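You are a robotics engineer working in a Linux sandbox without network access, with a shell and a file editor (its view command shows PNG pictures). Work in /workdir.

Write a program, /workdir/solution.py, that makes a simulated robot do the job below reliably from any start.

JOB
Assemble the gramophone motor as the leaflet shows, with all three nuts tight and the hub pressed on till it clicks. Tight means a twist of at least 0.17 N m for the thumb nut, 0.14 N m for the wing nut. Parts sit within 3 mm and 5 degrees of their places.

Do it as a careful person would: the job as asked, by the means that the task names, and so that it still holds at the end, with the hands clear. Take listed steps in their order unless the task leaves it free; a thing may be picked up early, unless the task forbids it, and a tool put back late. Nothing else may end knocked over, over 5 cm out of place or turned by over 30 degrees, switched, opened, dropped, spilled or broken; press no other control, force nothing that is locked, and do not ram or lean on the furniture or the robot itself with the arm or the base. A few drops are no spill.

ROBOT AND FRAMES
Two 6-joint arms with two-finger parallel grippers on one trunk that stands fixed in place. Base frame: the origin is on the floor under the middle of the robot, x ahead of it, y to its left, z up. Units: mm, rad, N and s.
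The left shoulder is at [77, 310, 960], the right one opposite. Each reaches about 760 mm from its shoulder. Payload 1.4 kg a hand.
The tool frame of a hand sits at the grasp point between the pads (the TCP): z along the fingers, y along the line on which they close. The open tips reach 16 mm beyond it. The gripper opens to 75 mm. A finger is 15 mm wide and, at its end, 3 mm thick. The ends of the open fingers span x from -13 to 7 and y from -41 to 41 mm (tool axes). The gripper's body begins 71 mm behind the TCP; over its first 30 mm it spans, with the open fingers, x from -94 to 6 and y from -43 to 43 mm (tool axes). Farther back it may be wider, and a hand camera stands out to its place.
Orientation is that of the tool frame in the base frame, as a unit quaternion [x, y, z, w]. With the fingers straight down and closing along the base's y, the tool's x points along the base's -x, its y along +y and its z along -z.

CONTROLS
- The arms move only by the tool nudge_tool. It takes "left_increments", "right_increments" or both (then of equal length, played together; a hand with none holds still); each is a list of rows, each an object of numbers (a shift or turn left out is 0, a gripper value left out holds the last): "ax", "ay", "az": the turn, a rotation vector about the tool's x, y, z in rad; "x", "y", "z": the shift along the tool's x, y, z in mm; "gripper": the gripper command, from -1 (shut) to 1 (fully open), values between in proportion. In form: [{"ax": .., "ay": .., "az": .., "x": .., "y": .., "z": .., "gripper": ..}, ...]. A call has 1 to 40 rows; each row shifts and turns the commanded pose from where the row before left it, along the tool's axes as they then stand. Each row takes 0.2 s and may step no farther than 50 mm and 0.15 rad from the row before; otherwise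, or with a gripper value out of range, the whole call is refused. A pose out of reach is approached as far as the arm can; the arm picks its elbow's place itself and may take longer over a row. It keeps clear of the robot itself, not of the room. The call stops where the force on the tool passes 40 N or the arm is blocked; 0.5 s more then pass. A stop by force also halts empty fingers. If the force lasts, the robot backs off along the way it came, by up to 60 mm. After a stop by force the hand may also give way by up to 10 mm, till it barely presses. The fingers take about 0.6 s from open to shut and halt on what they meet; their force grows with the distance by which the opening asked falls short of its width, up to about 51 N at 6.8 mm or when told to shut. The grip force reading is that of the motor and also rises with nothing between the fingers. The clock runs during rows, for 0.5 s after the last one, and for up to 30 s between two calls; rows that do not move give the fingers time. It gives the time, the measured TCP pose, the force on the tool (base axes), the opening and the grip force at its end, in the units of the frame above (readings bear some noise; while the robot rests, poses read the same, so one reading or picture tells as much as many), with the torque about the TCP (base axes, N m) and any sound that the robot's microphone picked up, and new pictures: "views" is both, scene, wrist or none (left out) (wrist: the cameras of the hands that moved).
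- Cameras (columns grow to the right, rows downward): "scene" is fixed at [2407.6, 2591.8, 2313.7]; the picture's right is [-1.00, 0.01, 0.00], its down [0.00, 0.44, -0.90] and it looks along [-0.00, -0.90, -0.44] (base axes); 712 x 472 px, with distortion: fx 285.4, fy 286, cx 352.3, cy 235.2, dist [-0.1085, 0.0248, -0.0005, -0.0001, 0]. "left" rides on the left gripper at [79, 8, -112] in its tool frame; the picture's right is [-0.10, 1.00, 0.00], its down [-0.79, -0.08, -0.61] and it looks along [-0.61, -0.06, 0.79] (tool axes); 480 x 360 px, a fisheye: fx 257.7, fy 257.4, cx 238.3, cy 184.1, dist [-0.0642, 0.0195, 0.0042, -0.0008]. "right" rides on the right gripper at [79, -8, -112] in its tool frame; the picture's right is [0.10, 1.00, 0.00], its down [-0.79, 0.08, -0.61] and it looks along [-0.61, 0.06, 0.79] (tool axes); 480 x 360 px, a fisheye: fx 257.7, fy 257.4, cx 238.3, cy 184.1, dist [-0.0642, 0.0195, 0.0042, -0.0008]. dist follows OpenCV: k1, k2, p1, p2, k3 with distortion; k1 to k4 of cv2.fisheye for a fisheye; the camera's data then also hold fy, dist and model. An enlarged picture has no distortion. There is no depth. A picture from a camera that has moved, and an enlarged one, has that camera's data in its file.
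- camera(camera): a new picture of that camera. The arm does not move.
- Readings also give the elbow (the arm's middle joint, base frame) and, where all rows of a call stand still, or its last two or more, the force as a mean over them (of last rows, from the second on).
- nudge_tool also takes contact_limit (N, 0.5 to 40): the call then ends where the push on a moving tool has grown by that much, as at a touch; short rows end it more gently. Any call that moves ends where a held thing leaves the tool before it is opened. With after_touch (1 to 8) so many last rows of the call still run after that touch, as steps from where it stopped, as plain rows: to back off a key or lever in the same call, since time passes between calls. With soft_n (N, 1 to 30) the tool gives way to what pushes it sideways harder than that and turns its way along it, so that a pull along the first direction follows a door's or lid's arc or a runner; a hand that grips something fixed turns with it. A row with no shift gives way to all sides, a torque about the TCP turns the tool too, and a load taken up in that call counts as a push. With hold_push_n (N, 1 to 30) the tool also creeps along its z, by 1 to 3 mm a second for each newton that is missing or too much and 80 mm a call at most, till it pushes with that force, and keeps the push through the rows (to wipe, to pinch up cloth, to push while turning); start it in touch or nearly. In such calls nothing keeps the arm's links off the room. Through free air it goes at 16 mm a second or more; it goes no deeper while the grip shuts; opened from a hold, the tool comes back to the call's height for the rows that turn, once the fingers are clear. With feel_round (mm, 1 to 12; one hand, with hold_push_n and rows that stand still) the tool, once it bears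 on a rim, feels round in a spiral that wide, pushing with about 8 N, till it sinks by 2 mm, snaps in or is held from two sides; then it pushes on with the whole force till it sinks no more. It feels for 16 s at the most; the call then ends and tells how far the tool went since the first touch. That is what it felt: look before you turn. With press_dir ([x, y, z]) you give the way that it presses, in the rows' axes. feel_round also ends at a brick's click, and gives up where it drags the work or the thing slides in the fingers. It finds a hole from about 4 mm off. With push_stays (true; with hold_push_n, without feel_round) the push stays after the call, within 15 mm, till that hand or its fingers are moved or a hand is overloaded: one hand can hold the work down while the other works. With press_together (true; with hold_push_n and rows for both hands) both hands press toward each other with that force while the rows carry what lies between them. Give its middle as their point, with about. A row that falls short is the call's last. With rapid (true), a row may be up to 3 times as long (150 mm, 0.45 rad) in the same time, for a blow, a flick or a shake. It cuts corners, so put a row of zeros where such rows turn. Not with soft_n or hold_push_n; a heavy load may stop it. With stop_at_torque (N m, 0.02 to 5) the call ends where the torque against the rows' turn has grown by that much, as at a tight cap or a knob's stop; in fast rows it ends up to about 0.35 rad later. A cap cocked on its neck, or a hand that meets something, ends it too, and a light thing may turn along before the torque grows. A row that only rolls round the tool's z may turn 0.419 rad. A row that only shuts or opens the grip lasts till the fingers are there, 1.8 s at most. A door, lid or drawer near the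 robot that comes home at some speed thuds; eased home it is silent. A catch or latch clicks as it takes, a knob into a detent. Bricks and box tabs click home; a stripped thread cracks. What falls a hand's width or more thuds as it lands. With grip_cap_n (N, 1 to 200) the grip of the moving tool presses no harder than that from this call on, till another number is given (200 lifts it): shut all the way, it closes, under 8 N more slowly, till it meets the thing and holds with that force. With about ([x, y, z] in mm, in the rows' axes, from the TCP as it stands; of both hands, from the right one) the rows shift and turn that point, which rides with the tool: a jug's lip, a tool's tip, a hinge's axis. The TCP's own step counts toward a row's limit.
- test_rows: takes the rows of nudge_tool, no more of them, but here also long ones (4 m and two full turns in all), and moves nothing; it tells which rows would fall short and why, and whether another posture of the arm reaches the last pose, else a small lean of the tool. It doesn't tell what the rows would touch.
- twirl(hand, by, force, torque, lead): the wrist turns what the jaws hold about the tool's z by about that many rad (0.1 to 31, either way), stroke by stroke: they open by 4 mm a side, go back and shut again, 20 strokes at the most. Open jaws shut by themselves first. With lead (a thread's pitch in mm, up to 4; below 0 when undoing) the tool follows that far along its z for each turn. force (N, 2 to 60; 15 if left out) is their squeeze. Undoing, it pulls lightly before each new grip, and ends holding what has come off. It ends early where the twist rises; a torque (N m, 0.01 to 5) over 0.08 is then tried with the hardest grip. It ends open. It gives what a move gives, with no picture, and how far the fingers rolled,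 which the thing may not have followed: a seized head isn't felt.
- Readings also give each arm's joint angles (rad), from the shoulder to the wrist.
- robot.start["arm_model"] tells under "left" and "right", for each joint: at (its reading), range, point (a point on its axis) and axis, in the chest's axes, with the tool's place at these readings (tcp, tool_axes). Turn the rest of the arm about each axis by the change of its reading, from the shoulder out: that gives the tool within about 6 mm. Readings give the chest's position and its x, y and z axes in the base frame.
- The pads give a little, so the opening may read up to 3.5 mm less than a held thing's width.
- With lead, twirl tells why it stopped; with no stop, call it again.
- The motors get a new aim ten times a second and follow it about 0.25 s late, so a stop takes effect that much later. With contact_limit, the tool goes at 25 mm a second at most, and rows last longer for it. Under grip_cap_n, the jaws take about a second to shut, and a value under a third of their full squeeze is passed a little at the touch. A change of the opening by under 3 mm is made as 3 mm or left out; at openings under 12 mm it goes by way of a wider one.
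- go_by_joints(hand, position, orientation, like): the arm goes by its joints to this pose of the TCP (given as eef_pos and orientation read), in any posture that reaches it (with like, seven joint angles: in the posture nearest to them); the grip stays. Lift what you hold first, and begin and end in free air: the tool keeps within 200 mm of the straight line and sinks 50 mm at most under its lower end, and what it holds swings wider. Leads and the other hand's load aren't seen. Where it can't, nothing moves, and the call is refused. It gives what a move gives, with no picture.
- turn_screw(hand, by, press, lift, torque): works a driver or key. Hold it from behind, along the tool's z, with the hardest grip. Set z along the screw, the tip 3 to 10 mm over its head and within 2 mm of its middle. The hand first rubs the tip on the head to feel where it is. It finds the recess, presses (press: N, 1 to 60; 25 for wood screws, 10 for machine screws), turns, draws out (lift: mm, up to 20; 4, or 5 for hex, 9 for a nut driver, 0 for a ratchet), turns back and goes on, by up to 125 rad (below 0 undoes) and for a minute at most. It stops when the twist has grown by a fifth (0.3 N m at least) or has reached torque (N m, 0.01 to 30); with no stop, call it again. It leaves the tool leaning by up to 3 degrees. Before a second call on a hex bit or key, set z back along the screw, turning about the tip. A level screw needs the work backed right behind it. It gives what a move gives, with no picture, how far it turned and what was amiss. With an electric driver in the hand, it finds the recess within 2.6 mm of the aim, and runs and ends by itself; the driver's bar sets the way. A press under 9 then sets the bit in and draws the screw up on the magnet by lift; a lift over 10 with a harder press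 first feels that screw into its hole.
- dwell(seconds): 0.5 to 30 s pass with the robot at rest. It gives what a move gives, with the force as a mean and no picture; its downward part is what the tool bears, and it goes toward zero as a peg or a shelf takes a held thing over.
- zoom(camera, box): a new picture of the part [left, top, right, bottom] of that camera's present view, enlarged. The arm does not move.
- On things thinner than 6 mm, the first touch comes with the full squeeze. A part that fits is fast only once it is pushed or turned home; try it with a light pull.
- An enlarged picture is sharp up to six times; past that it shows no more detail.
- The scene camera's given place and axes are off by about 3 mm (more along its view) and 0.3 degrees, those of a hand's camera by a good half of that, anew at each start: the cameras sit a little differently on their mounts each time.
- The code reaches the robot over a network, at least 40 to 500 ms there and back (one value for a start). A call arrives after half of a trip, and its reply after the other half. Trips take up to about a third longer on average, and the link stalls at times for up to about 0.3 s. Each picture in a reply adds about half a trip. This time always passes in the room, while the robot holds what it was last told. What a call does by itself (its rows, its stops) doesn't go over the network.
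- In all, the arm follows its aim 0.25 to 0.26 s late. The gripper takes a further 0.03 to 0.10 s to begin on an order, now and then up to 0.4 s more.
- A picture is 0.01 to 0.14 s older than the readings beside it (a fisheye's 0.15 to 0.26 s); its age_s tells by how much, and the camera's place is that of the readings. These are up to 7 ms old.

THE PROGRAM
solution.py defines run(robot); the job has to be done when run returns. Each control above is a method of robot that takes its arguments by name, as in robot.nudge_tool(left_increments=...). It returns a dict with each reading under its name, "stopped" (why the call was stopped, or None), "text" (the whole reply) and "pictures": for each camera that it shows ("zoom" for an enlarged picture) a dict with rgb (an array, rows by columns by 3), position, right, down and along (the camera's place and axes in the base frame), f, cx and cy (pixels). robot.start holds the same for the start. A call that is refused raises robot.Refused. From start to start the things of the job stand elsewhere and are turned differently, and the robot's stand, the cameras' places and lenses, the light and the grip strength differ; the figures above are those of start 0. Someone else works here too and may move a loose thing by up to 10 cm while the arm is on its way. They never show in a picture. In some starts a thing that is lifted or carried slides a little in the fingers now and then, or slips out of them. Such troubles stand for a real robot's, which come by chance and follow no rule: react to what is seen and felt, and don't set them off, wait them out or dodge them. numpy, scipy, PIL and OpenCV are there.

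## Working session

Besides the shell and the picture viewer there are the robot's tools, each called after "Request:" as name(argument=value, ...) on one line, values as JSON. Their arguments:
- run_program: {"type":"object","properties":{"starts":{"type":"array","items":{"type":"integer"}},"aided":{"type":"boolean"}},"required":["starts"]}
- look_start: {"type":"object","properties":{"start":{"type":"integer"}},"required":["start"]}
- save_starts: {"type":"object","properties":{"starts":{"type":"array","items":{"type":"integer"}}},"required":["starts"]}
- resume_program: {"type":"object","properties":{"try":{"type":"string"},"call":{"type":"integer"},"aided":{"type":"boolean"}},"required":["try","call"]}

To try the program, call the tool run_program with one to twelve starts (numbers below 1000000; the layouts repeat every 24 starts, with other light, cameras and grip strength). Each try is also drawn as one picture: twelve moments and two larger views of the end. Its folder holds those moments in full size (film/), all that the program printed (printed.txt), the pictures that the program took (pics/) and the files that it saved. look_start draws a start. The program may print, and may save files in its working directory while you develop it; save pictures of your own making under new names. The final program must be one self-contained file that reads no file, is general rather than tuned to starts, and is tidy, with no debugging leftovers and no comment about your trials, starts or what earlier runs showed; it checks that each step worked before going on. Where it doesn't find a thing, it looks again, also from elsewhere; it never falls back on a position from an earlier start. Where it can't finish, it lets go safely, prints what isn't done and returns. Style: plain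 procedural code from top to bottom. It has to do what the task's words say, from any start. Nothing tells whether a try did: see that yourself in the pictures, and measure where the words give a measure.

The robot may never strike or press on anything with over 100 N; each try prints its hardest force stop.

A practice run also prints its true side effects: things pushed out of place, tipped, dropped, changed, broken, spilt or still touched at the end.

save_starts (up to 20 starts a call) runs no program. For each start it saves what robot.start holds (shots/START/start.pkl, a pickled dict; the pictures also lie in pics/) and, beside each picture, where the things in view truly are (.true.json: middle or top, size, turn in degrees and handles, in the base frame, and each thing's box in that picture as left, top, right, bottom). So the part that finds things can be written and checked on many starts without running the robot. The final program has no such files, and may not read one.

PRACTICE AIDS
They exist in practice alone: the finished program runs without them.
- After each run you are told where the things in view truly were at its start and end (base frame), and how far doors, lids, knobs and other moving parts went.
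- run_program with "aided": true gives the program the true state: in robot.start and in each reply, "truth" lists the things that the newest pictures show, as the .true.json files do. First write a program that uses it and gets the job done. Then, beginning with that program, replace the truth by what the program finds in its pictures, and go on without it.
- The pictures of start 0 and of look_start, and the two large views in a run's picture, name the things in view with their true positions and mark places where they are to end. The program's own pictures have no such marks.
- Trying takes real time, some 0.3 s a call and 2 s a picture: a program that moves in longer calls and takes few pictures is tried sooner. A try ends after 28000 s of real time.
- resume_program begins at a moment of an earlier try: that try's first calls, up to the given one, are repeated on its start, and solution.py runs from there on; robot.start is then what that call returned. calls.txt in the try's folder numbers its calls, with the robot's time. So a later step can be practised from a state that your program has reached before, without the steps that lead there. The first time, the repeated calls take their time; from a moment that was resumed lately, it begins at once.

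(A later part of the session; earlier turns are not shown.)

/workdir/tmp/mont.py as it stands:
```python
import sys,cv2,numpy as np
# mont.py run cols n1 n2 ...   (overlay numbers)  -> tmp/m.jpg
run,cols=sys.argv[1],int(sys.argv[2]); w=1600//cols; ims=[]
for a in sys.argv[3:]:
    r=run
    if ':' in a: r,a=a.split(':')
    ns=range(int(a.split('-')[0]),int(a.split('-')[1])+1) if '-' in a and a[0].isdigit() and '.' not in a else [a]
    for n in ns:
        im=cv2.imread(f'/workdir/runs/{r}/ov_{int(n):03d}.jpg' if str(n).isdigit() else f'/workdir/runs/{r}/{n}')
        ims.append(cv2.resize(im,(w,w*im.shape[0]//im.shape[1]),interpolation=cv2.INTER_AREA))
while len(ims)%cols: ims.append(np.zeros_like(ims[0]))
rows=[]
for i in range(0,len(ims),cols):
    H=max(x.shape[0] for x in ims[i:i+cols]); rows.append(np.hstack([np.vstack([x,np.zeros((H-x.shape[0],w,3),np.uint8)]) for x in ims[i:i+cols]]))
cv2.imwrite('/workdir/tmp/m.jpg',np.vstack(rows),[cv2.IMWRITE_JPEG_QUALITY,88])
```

```bash
cd /workdir && tmp/f 035_start37 519 521 260; tmp/f 035_start47 457 460 260; tmp/f 035_start37 127 165 200 | grep -v steer; tmp/f 035_start47 175 213 170
```

```text
[519 t=873] ov173 HEIGHT ratchet 0.1 score 0.45 [0.1 50.1 90.1] head -60 tilt 0 TRUE [0. 50. 90.] d [-0. -0. -0.] yaw 101.0 tilt 0
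[519 t=873] checkpoint ratchet
[519 t=873] PLAN wing nut left cost 3.4 leans -30 60 from [-114.11 216.47 8.06] to SEAT
[520 t=880] travel left miss [-3. -0. -0.1 -0.6 0.4 0.8] gap 62.0 
[521 t=880] ov174 identify left [-114.11 216.47 8.06] -> wing nut (wing nut merit 0.55 score 0.59 [-112.7 216.7 8.5] head 146 tilt 90 TRUE [-110. 216. 8.] d [3. -1. -1.] yaw 145.0 tilt 90)
[521 t=880] took wing nut False gap 62.0 grip force 0.0
[521 t=880] PLAN wing nut NONE [-112.7 216.7 8.5] head 146 tilt 90 TRUE [-110. 216. 8.] d [3. -1. -1.] yaw 145.0 tilt 90
[457 t=797] ov145 HEIGHT ratchet 0.5 score 0.47 [0.4 50.2 90.5] head -75 tilt 0 TRUE [0. 50. 90.] d [-0. -0. -1.] yaw -158.0 tilt 0
[457 t=797] checkpoint ratchet
[457 t=797] PLAN wing nut right cost 3.7 leans -30 60 from [-124.34 -134.45 8.3 ] to SEAT
[459 t=806] travel right miss [0.4 -0.2 -2. -0.2 0.1 -0. ] gap 62.4 
[460 t=806] ov146 identify right [-124.34 -134.45 8.3 ] -> wing nut (wing nut merit 0.50 score 0.57 [-121.1 -138. 8.5] head -7 tilt 89 TRUE [-119. -136. 8.] d [2. 2. -1.] yaw 175.0 tilt 90)
[460 t=806] took wing nut False gap 62.4 grip force 0.1
[460 t=806] PLAN wing nut NONE [-121.1 -138. 8.5] head 173 tilt 89 TRUE [-119. -136. 8.] d [2. 2. -1.] yaw 175.0 tilt 90
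[127 t=276] STOPPED stopped in row 7 (right hand): the held thing left the tool
[131 t=283] travel right miss [-0.8 -0.2 -1.5 -0. 0. -0.4] gap 74.8 
[132 t=283] ov58 spots [(150, -174), (160, -138), (160, -220), (4, -154), (104, -158)]
[133 t=283] ov59 identify right [150. -174. 0.] -> None 
[134 t=283] ov60 identify right [160. -138. 0.] -> None (second wheel merit -0.46 score 0.13 [217.5 -157.2 17. ] head -72 tilt 135 TRUE [105. -185. 36.] d [-112. -28. 19.] yaw -98.0 tilt 0)
[135 t=283] ov61 identify right [160. -220. 0.] -> None (second wheel merit -0.63 score 0.30 [114.3 -270.6 26.1] head 63 tilt 49 TRUE [105. -185. 36.] d [-9. 86. 10.] yaw -98.0 tilt 0)
[136 t=283] ov62 identify right [4. -154. 0.] -> None 
[137 t=283] ov63 identify right [104. -158. 0.] -> second wheel (second wheel merit 0.36 score 0.45 [112.2 -184.6 28.1] head -6 tilt 0 TRUE [105. -185. 36.] d [-7. -0. 8.] yaw -98.0 tilt 0)
[137 t=283] AFTER SLIP second wheel False
[137 t=283] PLAN second wheel right cost 1.4 leans 20 20 from [112.22 -184.55 28.08] to SEAT
[138 t=296] travel right miss [2.4 0.9 -0.8 -0.1 -0.4 0.1] gap 37.8 
[139 t=296] ov64 identify right [112.22 -184.55 28.08] -> None 
[140 t=299] travel right miss [-0.6 -1. -2.4 0.1 0.1 -0.1] gap 74.8 
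[141 t=299] ov65 spots [(150, -176), (158, -142), (156, -222), (104, -160), (4, -154)]
[142 t=299] ov66 identify right [150. -176. 0.] -> None 
[143 t=299] ov67 identify right [158. -142. 0.] -> None 
[144 t=299] ov68 identify right [156. -222. 0.] -> second wheel (second wheel merit 0.45 score 0.51 [111.8 -184.7 28.2] head 1 tilt 0 TRUE [105. -185. 36.] d [-7. -0. 8.] yaw -98.0 tilt 0)
[144 t=299] took second wheel False gap 74.8 grip force 0.1
[144 t=299] PLAN second wheel right cost 1.4 leans 20 20 from [111.76 -184.67 28.16] to SEAT
[145 t=309] travel right miss [-0. 3. -1. 0. -0. 0.] gap 37.8 
[146 t=309] ov69 identify right [111.76 -184.67 28.16] -> None 
[147 t=312] travel right miss [-1.6 -0.8 -1.1 -0.2 0. 0. ] gap 74.8 
[148 t=312] ov70 spots [(150, -174), (160, -138), (160, -220), (106, -158), (4, -152)]
[149 t=312] ov71 identify right [150. -174. 0.] -> None (second wheel merit 0.12 score 0.18 [109.1 -184.5 28. ] head 1 tilt 1 TRUE [105. -185. 36.] d [-4. -1. 8.] yaw -98.0 tilt 0)
[150 t=312] ov72 identify right [160. -138. 0.] -> None (second wheel merit 0.15 score 0.24 [218.6 -171.5 17.1] head -175 tilt 91 TRUE [105. -185. 36.] d [-114. -13. 19.] yaw -98.0 tilt 0)
[151 t=312] ov73 identify right [160. -220. 0.] -> None (second wheel merit -0.90 score 0.28 [101.1 -266.5 29.7] head 156 tilt 26 TRUE [105. -185. 36.] d [4. 82. 6.] yaw -98.0 tilt 0)
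[152 t=312] ov74 identify right [106. -158. 0.] -> second wheel (second wheel merit 0.36 score 0.45 [112.2 -184.1 28.1] head -5 tilt 0 TRUE [105. -185. 36.] d [-7. -1. 8.] yaw -98.0 tilt 0)
[152 t=312] took second wheel False gap 74.8 grip force 0.1
[152 t=312] PLAN second wheel right cost 1.4 leans 20 20 from [112.15 -184.14 28.1 ] to SEAT
[153 t=325] travel right miss [-2.1 2.2 2.9 0. -0.3 0.4] gap 37.8 
[154 t=325] ov75 identify right [112.15 -184.14 28.1 ] -> second wheel (second wheel merit 0.30 score 0.37 [113.9 -181. 28.1] head 1 tilt 0 TRUE [105. -185. 36.] d [-9. -4. 8.] yaw -98.0 tilt 0)
[156 t=328] ov76 refit right second wheel score 0.30/790 moved [-3.1 -1.5 5.8 0.9 -0.5 0.5] [113.9 -181. 28.1] head 10 tilt 0 TRUE [105. -185. 36.] d [-9. -4. 8.] yaw -98.0 tilt 0
[159 t=332] took second wheel False gap 31.9 grip force 0.1
[159 t=332] PLAN second wheel right cost 1.4 leans 20 20 from [113.9 -181. 28.06] to SEAT
[160 t=333] travel right miss [-0.2 -1.1 -2. -0.1 0.1 -0.1] gap 37.8 
[161 t=333] ov77 identify right [113.9 -181. 28.06] -> None 
[162 t=336] travel right miss [1.4 -3. -2. -0. 0.7 -0.3] gap 74.8 
[163 t=336] ov78 spots [(150, -178), (162, -144), (160, -222), (4, -154)]
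[164 t=336] ov79 identify right [150. -178. 0.] -> None 
[165 t=336] ov80 identify right [162. -144. 0.] -> None 
[175 t=346] travel right miss [-3.5 -1.4 -5.5 -0.3 0.6 0.2] gap 13.2 weight 0.2
[176 t=346] ov74 held brake True score 0.56 moved [-0.5 0.3 -0.1 0.1 -0.2 0.1] gap 13.2 [-24.6 -57.2 75.4] head -0 tilt 1 TRUE [-22. -57. 74.] d [3. 0. -1.] yaw -90.0 til
[177 t=346] ov75 bed_offset right score 0.69/923 moved [-1.4 -0.7 0.7 0. -0.2 -0. ] 
[178 t=348] steer drop 0.0 miss [-6. -1.2 -6.1 -0.5 1.1 0.1] z 90.6 slack 9.8 Fz 2.9
[179 t=348] ov76 bed_offset right score 0.70/927 moved [0.4 -0.7 -0.4 0. 0. 0.1] 
[180 t=349] steer drop 6.0 miss [-4.3 -3.7 0.1 -0.6 1.5 0.2] z 90.4 slack 15.6 Fz 5.5
[181 t=350] steer drop 6.0 miss [-5.1 -1.9 0.8 -0.7 1.7 0.1] z 89.6 slack 20.8 Fz 8.5
[182 t=351] steer drop 6.0 miss [-4.7 -2.6 0.4 -0.7 1.4 0.1] z 89.2 slack 26.3 Fz 8.3
[183 t=352] steer drop 6.0 miss [-4.8 -2.4 0.3 -0.7 1.5 -0. ] z 88.9 slack 32.0 Fz 10.3
[184 t=353] steer drop 6.0 miss [-5.1 -2.5 0.4 -0.6 1.3 -0.1] z 88.5 slack 37.5 Fz 11.6
[185 t=356] steer drop 16.4 miss [-6.6 -3.2 1.8 -1. 2. -0.1] z 86.7 slack 57.2 Fz 21.2
[185 t=356] touch_down False goal [-33.87 -60.71 66.11]
[186 t=356] ov77 held brake True score 0.50 moved [-0. 0.2 0. -0. -0.1 -0.1] gap 13.2 [-22.5 -56.4 67.4] head 0 tilt 2 TRUE [-20. -56. 70.] d [2. 0. 3.] yaw -90.0 tilt 2
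[187 t=356] ov78 bed_offset right score 0.69/927 moved [-1.4 0.1 -3.2 -0. 0.2 -0.1] 
[189 t=362] steer drop 6.0 miss [-5.8 -4.1 3.2 -0.3 1.2 -0.3] z 93.8 slack 1.0 Fz -1.3
[190 t=363] steer drop 6.0 miss [-1. -1.2 5.6 -0.3 0.6 0.1] z 88.1 slack 1.2 Fz -0.2
[191 t=364] steer drop 6.0 miss [-1.8 -1. 3.3 -0.2 0.5 -0. ] z 84.9 slack 3.8 Fz 0.3
[192 t=365] steer drop 4.3 miss [-0.2 0.5 5.2 -0.1 -0.1 0. ] z 79.7 slack 2.7 Fz -0.2
[193 t=367] steer drop 4.5 miss [0.2 0.7 3.9 -0.2 0. 0. ] z 75.8 slack 8.8 Fz 4.0
[194 t=368] steer drop 0.0 miss [0.2 0.3 0.5 0.1 0. 0. ] z 75.3 slack 13.7 Fz 3.0
[194 t=368] touch_down False goal [-37.89 -64.93 69.13]
[195 t=368] ov79 held brake True score 0.58 moved [-0. -0.1 0.1 0.1 -0.1 0.1] gap 13.2 [-34.1 -64.9 55.9] head -0 tilt 0 TRUE [-32. -64. 56.] d [2. 1. 0.] yaw -90.0 tilt 
[196 t=368] ov80 bed_offset right score 0.72/850 moved [-0.6 -0.2 -0.1 -0.1 -0. -0.2] 
[198 t=372] steer drop 6.0 miss [1.1 1.3 2. -0.1 0.3 0.3] z 83.6 slack 2.2 Fz 0.8
[199 t=373] steer drop 4.9 miss [-0.4 1.3 4.6 -0.1 0.3 0.4] z 79.1 slack 2.5 Fz 0.1
[200 t=374] steer drop 0.4 miss [0.4 0.2 1.6 -0.1 0.2 -0.1] z 77.5 slack 1.2 Fz -0.2
[201 t=376] steer drop 4.3 miss [-0.1 -0.4 1.9 0.2 0.1 -0.2] z 75.6 slack 9.2 Fz 3.5
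[201 t=376] touch_down False goal [-34.37 -62.37 67.21]
[202 t=376] ov81 held brake True score 0.54 moved [0. 0. 0. -0. -0. -0.1] gap 13.2 [-29.8 -62. 56.3] head 0 tilt 0 TRUE [-27. -61. 55.] d [3. 1. -1.] yaw -90.0 tilt 2
[203 t=376] ov82 bed_offset right score 0.72/848 moved [-0.6 0.5 0.1 -0. -0.1 -0.1] 
[205 t=379] steer drop 6.0 miss [-4.7 -0.6 -0.9 -0.2 0.8 0. ] z 86.4 slack 4.8 Fz 1.1
[206 t=380] steer drop 6.0 miss [-0.6 0.2 7.5 0. 0.1 -0.1] z 78.8 slack 3.1 Fz 1.0
[207 t=382] steer drop 5.6 miss [-1.2 -0.9 6.6 -0.3 0.3 0.1] z 72.3 slack 7.6 Fz 0.7
[207 t=382] touch_down True goal [-36.6 -61.16 67.25]
[208 t=384] lowered, height -0.1
[212 t=387] ov83 bed_offset right score 0.67/994 moved [-0.5 -1.3 1.2 -0. -0.2 -0.2] 
[213 t=387] ov84 HEIGHT brake 0.1 score 0.61 [-29.2 -59.1 46.6] head 0 tilt 0 TRUE [-29. -60. 46.] d [0. -1. -1.] yaw -90.0 tilt 0
[213 t=387] checkpoint brake
[213 t=387] PLAN left pillar right cost 1.9 leans 30 30 from [24.64 -202.31 39. ] to SEAT
```

```bash
cd /workdir && grep -n "ratchet\|pawl" runs/035_start29/printed.txt | grep -v "None\|steer" | cut -c1-230 | sed -n 1,60p
```

```text
43:[47 t=87 r=159/87]   ov23 identify right [ 100. -318.    0.] -> ratchet (ratchet merit 0.42 score 0.62 [  56.4 -333.4   20.1] head 150 tilt 90 TRUE [ 72. 303.   4.] d [ 16. 636. -16.] yaw 5.0 tilt 0)
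51:[55 t=146 r=374/139]   ov29 identify right [-166.   74.    0.] -> pawl (pawl merit 0.55 score 0.59 [-155.5   72.7   -6.8] head -15 tilt 0 TRUE [-154.   76.   -7.] d [ 2.  3. -0.] yaw 88.0 tilt 0)
357:[386 t=832 r=2356/1951] PLAN pawl right cost 3.4 leans 10 10 from [-155.51   72.66   -6.76] to SEAT
359:[388 t=839 r=2367/1958]   ov127 identify right [-155.51   72.66   -6.76] -> pawl (pawl merit 0.51 score 0.66 [-146.4   70.3    5.1] head -15 tilt 1 TRUE [-154.   76.   -7.] d [ -8.   6. -12.] yaw 88.0 tilt 0)
360:[390 t=844 r=2375/1966]   ov128 refit right pawl score 0.30/245 moved [-1.2 -0.9 -7.7 -0.8  0.1  0.6] [-146.4   70.3    5.1] head -15 tilt 1 TRUE [-154.   76.   -7.] d [ -8.   6. -12.] yaw 88.0 tilt 0
361:[393 t=850 r=2382/1973]   took pawl False gap 24.6 grip force 0.1
362:[393 t=850 r=2382/1973] PLAN pawl right cost 3.7 leans 5 5 from [-146.45   70.31    5.07] to SEAT
364:[395 t=851 r=2389/1976]   ov129 identify right [-146.45   70.31    5.07] -> pawl (pawl merit 0.50 score 0.64 [-147.1   71.1    5.2] head -15 tilt 1 TRUE [-154.   76.   -7.] d [ -7.   5. -12.] yaw 88.0 tilt 0)
365:[397 t=857 r=2397/1984]   ov130 refit right pawl score 0.37/276 moved [-0.1 -0.3 -5.2 -0.8 -0.4 -0.1] [-147.2   70.7    0. ] head -15 tilt 0 TRUE [-154.   76.   -7.] d [-7.  5. -7.] yaw 88.0 tilt 0
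368:[403 t=867 r=2409/1997]   took pawl False gap 24.9 grip force 0.1
369:[403 t=867 r=2410/1997] PLAN pawl right cost 4.5 leans 5 5 from [-147.22   70.72    0.04] to SEAT
371:[405 t=868 r=2416/2000]   ov131 identify right [-147.22   70.72    0.04] -> pawl (pawl merit 0.42 score 0.60 [-147.9   69.3    5.2] head -9 tilt 0 TRUE [-155.   75.   -7.] d [ -7.   6. -12.] yaw 95.0 tilt 0)
372:[407 t=874 r=2423/2007]   ov132 refit right pawl score 0.42/325 moved [-1.6  0.3  1.   0.2  0.3 -0.4] [-149.5   69.5    6.2] head -9 tilt 1 TRUE [-155.   75.   -7.] d [ -6.   5. -13.] yaw 95.0 tilt 0
374:[412 t=882 r=2433/2017]   took pawl False gap 24.9 grip force 0.1
375:[412 t=882 r=2435/2017] PLAN pawl left cost 4.7 leans 5 5 from [-149.49   69.55    6.16] to [-99.   76.5   5. ] head -90 tilt 0 
377:[415 t=893 r=2454/2033]   ov133 identify left [-149.49   69.55    6.16] -> pawl (pawl merit 0.51 score 0.63 [-155.2   75.9   -6.9] head -9 tilt 0 TRUE [-155.   75.   -7.] d [ 0. -1. -0.] yaw 95.0 tilt 0)
378:[417 t=899 r=2463/2041]   ov134 refit left pawl score 0.43/227 moved [-0.1  0.  -1.  -0.1 -1.   0.2] [-155.2   75.9   -7.8] head -8 tilt 1 TRUE [-155.   75.   -7.] d [ 0. -1.  1.] yaw 95.0 tilt 0
381:[421 t=906 r=2473/2052]   took pawl True gap 9.6 grip force 58.9
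383:[423 t=909 r=2481/2059]   ov135 held pawl True score 0.60 moved [ 0.1  0.2 -0.9  0.3  2.6  1.1] gap 9.6 [-99.3  77.3  42.4] head -91 tilt 2 TRUE [-98.  75.  42.] d [ 1. -2. -0.] yaw 12.0 tilt 1
386:[428 t=918 r=2504/2083] PLAN pawl right cost 2.1 leans 10 10 from [-99.   76.5   5. ] to SEAT
388:[431 t=926 r=2518/2093]   ov136 identify right [-99.   76.5   5. ] -> pawl (pawl merit 0.75 score 0.76 [-100.3   73.2    5.5] head -90 tilt 1 TRUE [-98.  76.   5.] d [ 2.  3. -1.] yaw 13.0 tilt 0)
389:[433 t=931 r=2527/2102]   ov137 refit right pawl score 0.70/290 moved [-0.1  0.8 -1.6  0.3 -0.2  0. ] [-100.4   74.     3.9] head -90 tilt 0 TRUE [-98.  76.   5.] d [2. 2. 1.] yaw 13.0 tilt 0
392:[437 t=938 r=2544/2119]   took pawl True gap 9.6 grip force 59.0
394:[439 t=942 r=2553/2127]   ov138 held pawl True score 0.44 moved [0.2 0.1 0.3 0.1 0.1 0.5] gap 9.3 [  2.6  26.2 117.8] head 167 tilt 0 TRUE [  3.  25. 117.] d [ 0. -1. -1.] yaw -89.0 tilt 0
406:[453 t=960 r=2625/2198]   ov142 HEIGHT pawl -1.0 score 0.56 [ 3.9 25.4 90.1] head 169 tilt 0 TRUE [ 3. 24. 91.] d [-1. -1.  1.] yaw -88.0 tilt 0
407:[453 t=960 r=2625/2198] checkpoint pawl
408:[453 t=960 r=2625/2198] PLAN ratchet right cost 4.6 leans -45 45 from [  56.39 -333.36   20.13] to SEAT
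482:[528 t=1098 r=2889/2397]   ov201 identify left [ 74. 302.   0.] -> ratchet (ratchet merit 0.51 score 0.52 [ 70.4 303.4   4.5] head -154 tilt 0 TRUE [ 72. 303.   4.] d [ 2. -0. -1.] yaw 5.0 tilt 0)
483:[528 t=1098 r=2889/2397]   took ratchet False gap 75.0 grip force 0.1
484:[528 t=1098 r=2889/2397] PLAN ratchet left cost 1.7 leans 20 20 from [ 70.36 303.41   4.52] to SEAT
486:[530 t=1105 r=2898/2404]   ov202 identify left [ 70.36 303.41   4.52] -> ratchet (ratchet merit 0.50 score 0.50 [ 73.  303.8   4.4] head -165 tilt 0 TRUE [ 72. 303.   4.] d [-1. -1. -0.] yaw 5.0 tilt 0)
487:[532 t=1109 r=2905/2410]   ov203 refit left ratchet score 0.53/694 moved [-0.3 -0.1  0.1 -0.2  0.3  0. ] [ 72.7 303.7   4.4] head -4 tilt 0 TRUE [ 72. 303.   4.] d [-1. -1. -0.] yaw 5.0 tilt 0
490:[536 t=1117 r=2924/2430]   took ratchet True gap 35.4 grip force 59.1
492:[538 t=1120 r=2931/2436]   ov204 held ratchet True score 0.60 moved [-0.3  0.1 -0.1  0.1 -0.1 -0. ] gap 35.4 [  0.9  52.9 123.7] head -75 tilt 0 TRUE [  1.  53. 123.] d [ 0.  0. -1.] yaw -66.0 tilt 1
502:[550 t=1136 r=2981/2483]   ov208 HEIGHT ratchet 0.1 score 0.50 [-0.1 49.6 90.1] head -75 tilt 0 TRUE [ 0. 50. 90.] d [ 0.  0. -0.] yaw -66.0 tilt 0
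503:[550 t=1136 r=2981/2483] checkpoint ratchet
```

```bash
cd /workdir && grep -n "spots" runs/035_start29/printed.txt | cut -c1-200 | sed -n 1,14p; python3 tmp/mont.py 035_start29 3 23 127 128 131 132 133
```

```text
42:[46 t=87 r=119/86] ov22 spots [(100, -318)]
45:[49 t=104 r=173/99] ov24 spots [(-146, 66), (-164, 70), (-130, -136), (-108, -132)]
50:[54 t=146 r=334/137] ov28 spots [(-166, 74), (-142, 32), (2, -160), (98, -164), (130, -160)]
57:[62 t=187 r=467/176] ov34 spots [(130, 200), (152, 56), (214, 208), (76, 198), (224, 182), (114, 74), (214, 82), (212, 56)]
64:[69 t=207 r=530/200] ov40 spots [(76, 300), (214, 210), (124, 94), (156, 388)]
69:[74 t=218 r=562/213] ov44 spots [(74, 302), (-96, 214), (-162, 86)]
412:[457 t=972 r=2642/2214] ov144 spots [(32, -254), (114, -178), (32, -190)]
417:[462 t=979 r=2657/2225] ov148 spots [(30, -196), (114, -180)]
421:[466 t=986 r=2669/2234] ov151 spots [(32, -258), (30, -196), (128, -266)]
426:[471 t=996 r=2688/2248] ov155 spots [(32, -254), (32, -192), (116, -176), (4, -372), (116, -260), (136, -158)]
434:[479 t=1012 r=2722/2272] ov162 spots [(30, -258), (30, -196), (126, -264), (6, -146)]
440:[485 t=1023 r=2745/2288] ov167 spots [(114, -178), (114, -262)]
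444:[489 t=1031 r=2758/2297] ov170 spots [(32, -256), (30, -194), (114, -178), (0, -370)]
450:[495 t=1041 r=2776/2311] ov175 spots [(28, -198), (28, -260)]
```

View /workdir/tmp/m.jpg

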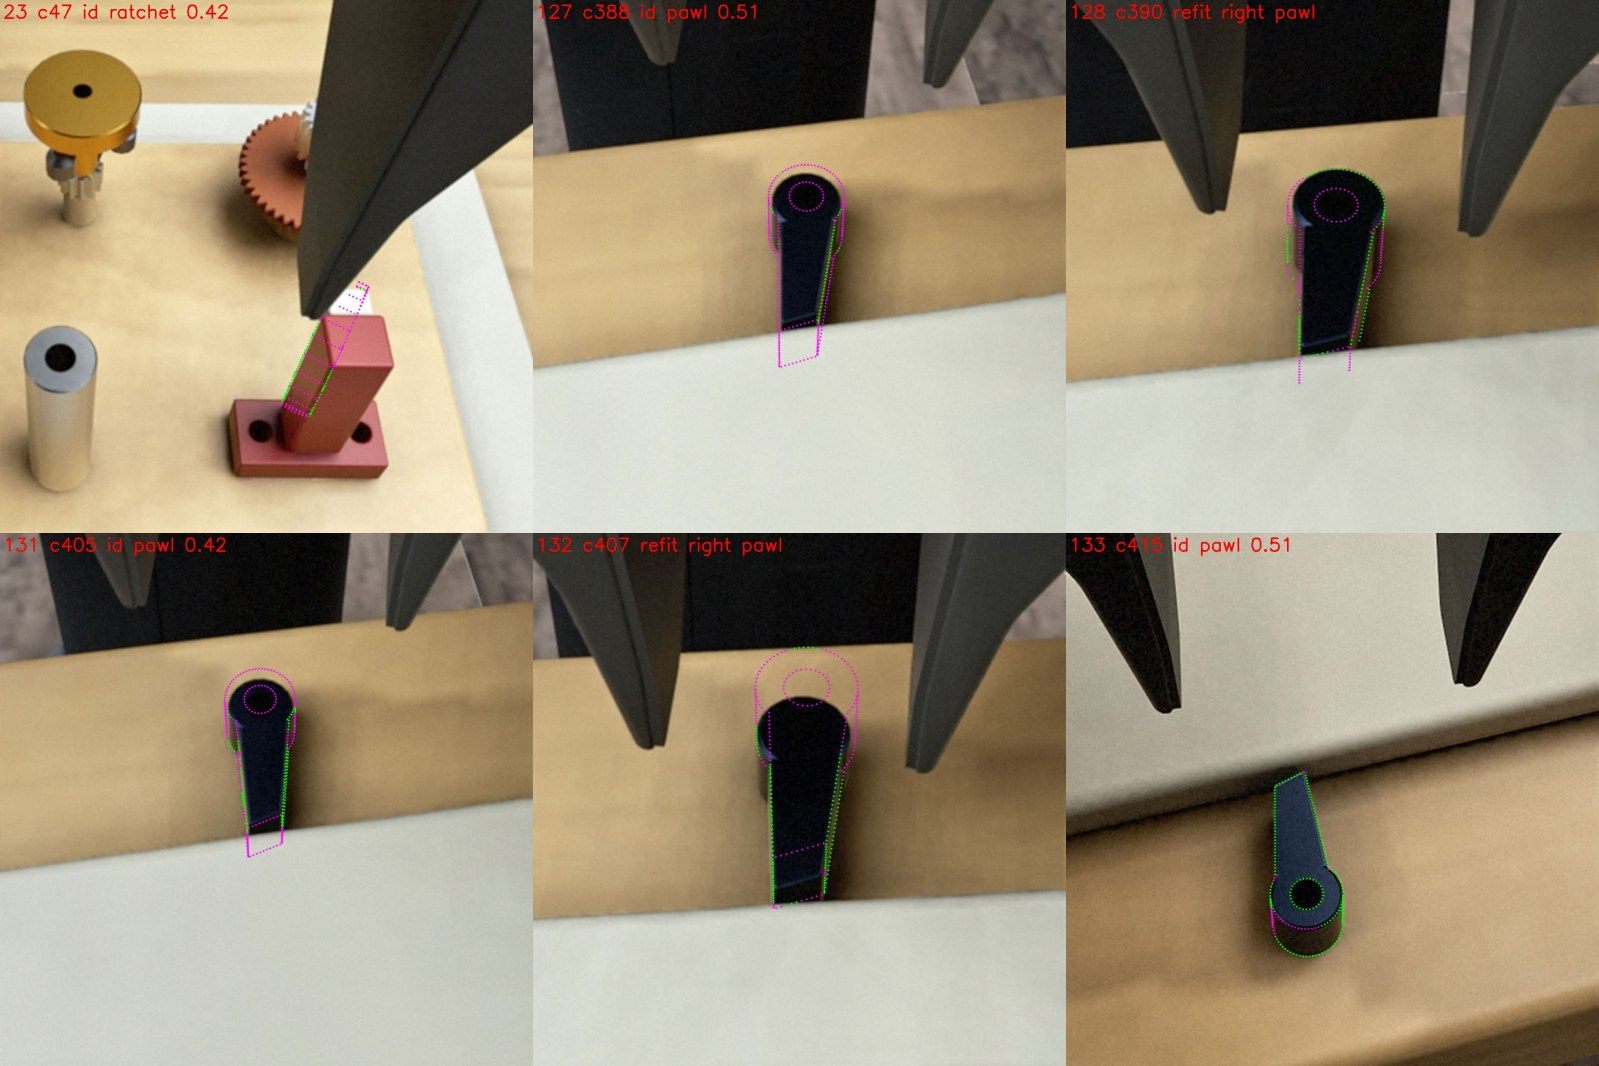

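```bash
cd /workdir && python3 tmp/mont.py 035_start29 3 145 146 147 149 152 153
```

```text
(no output)
```

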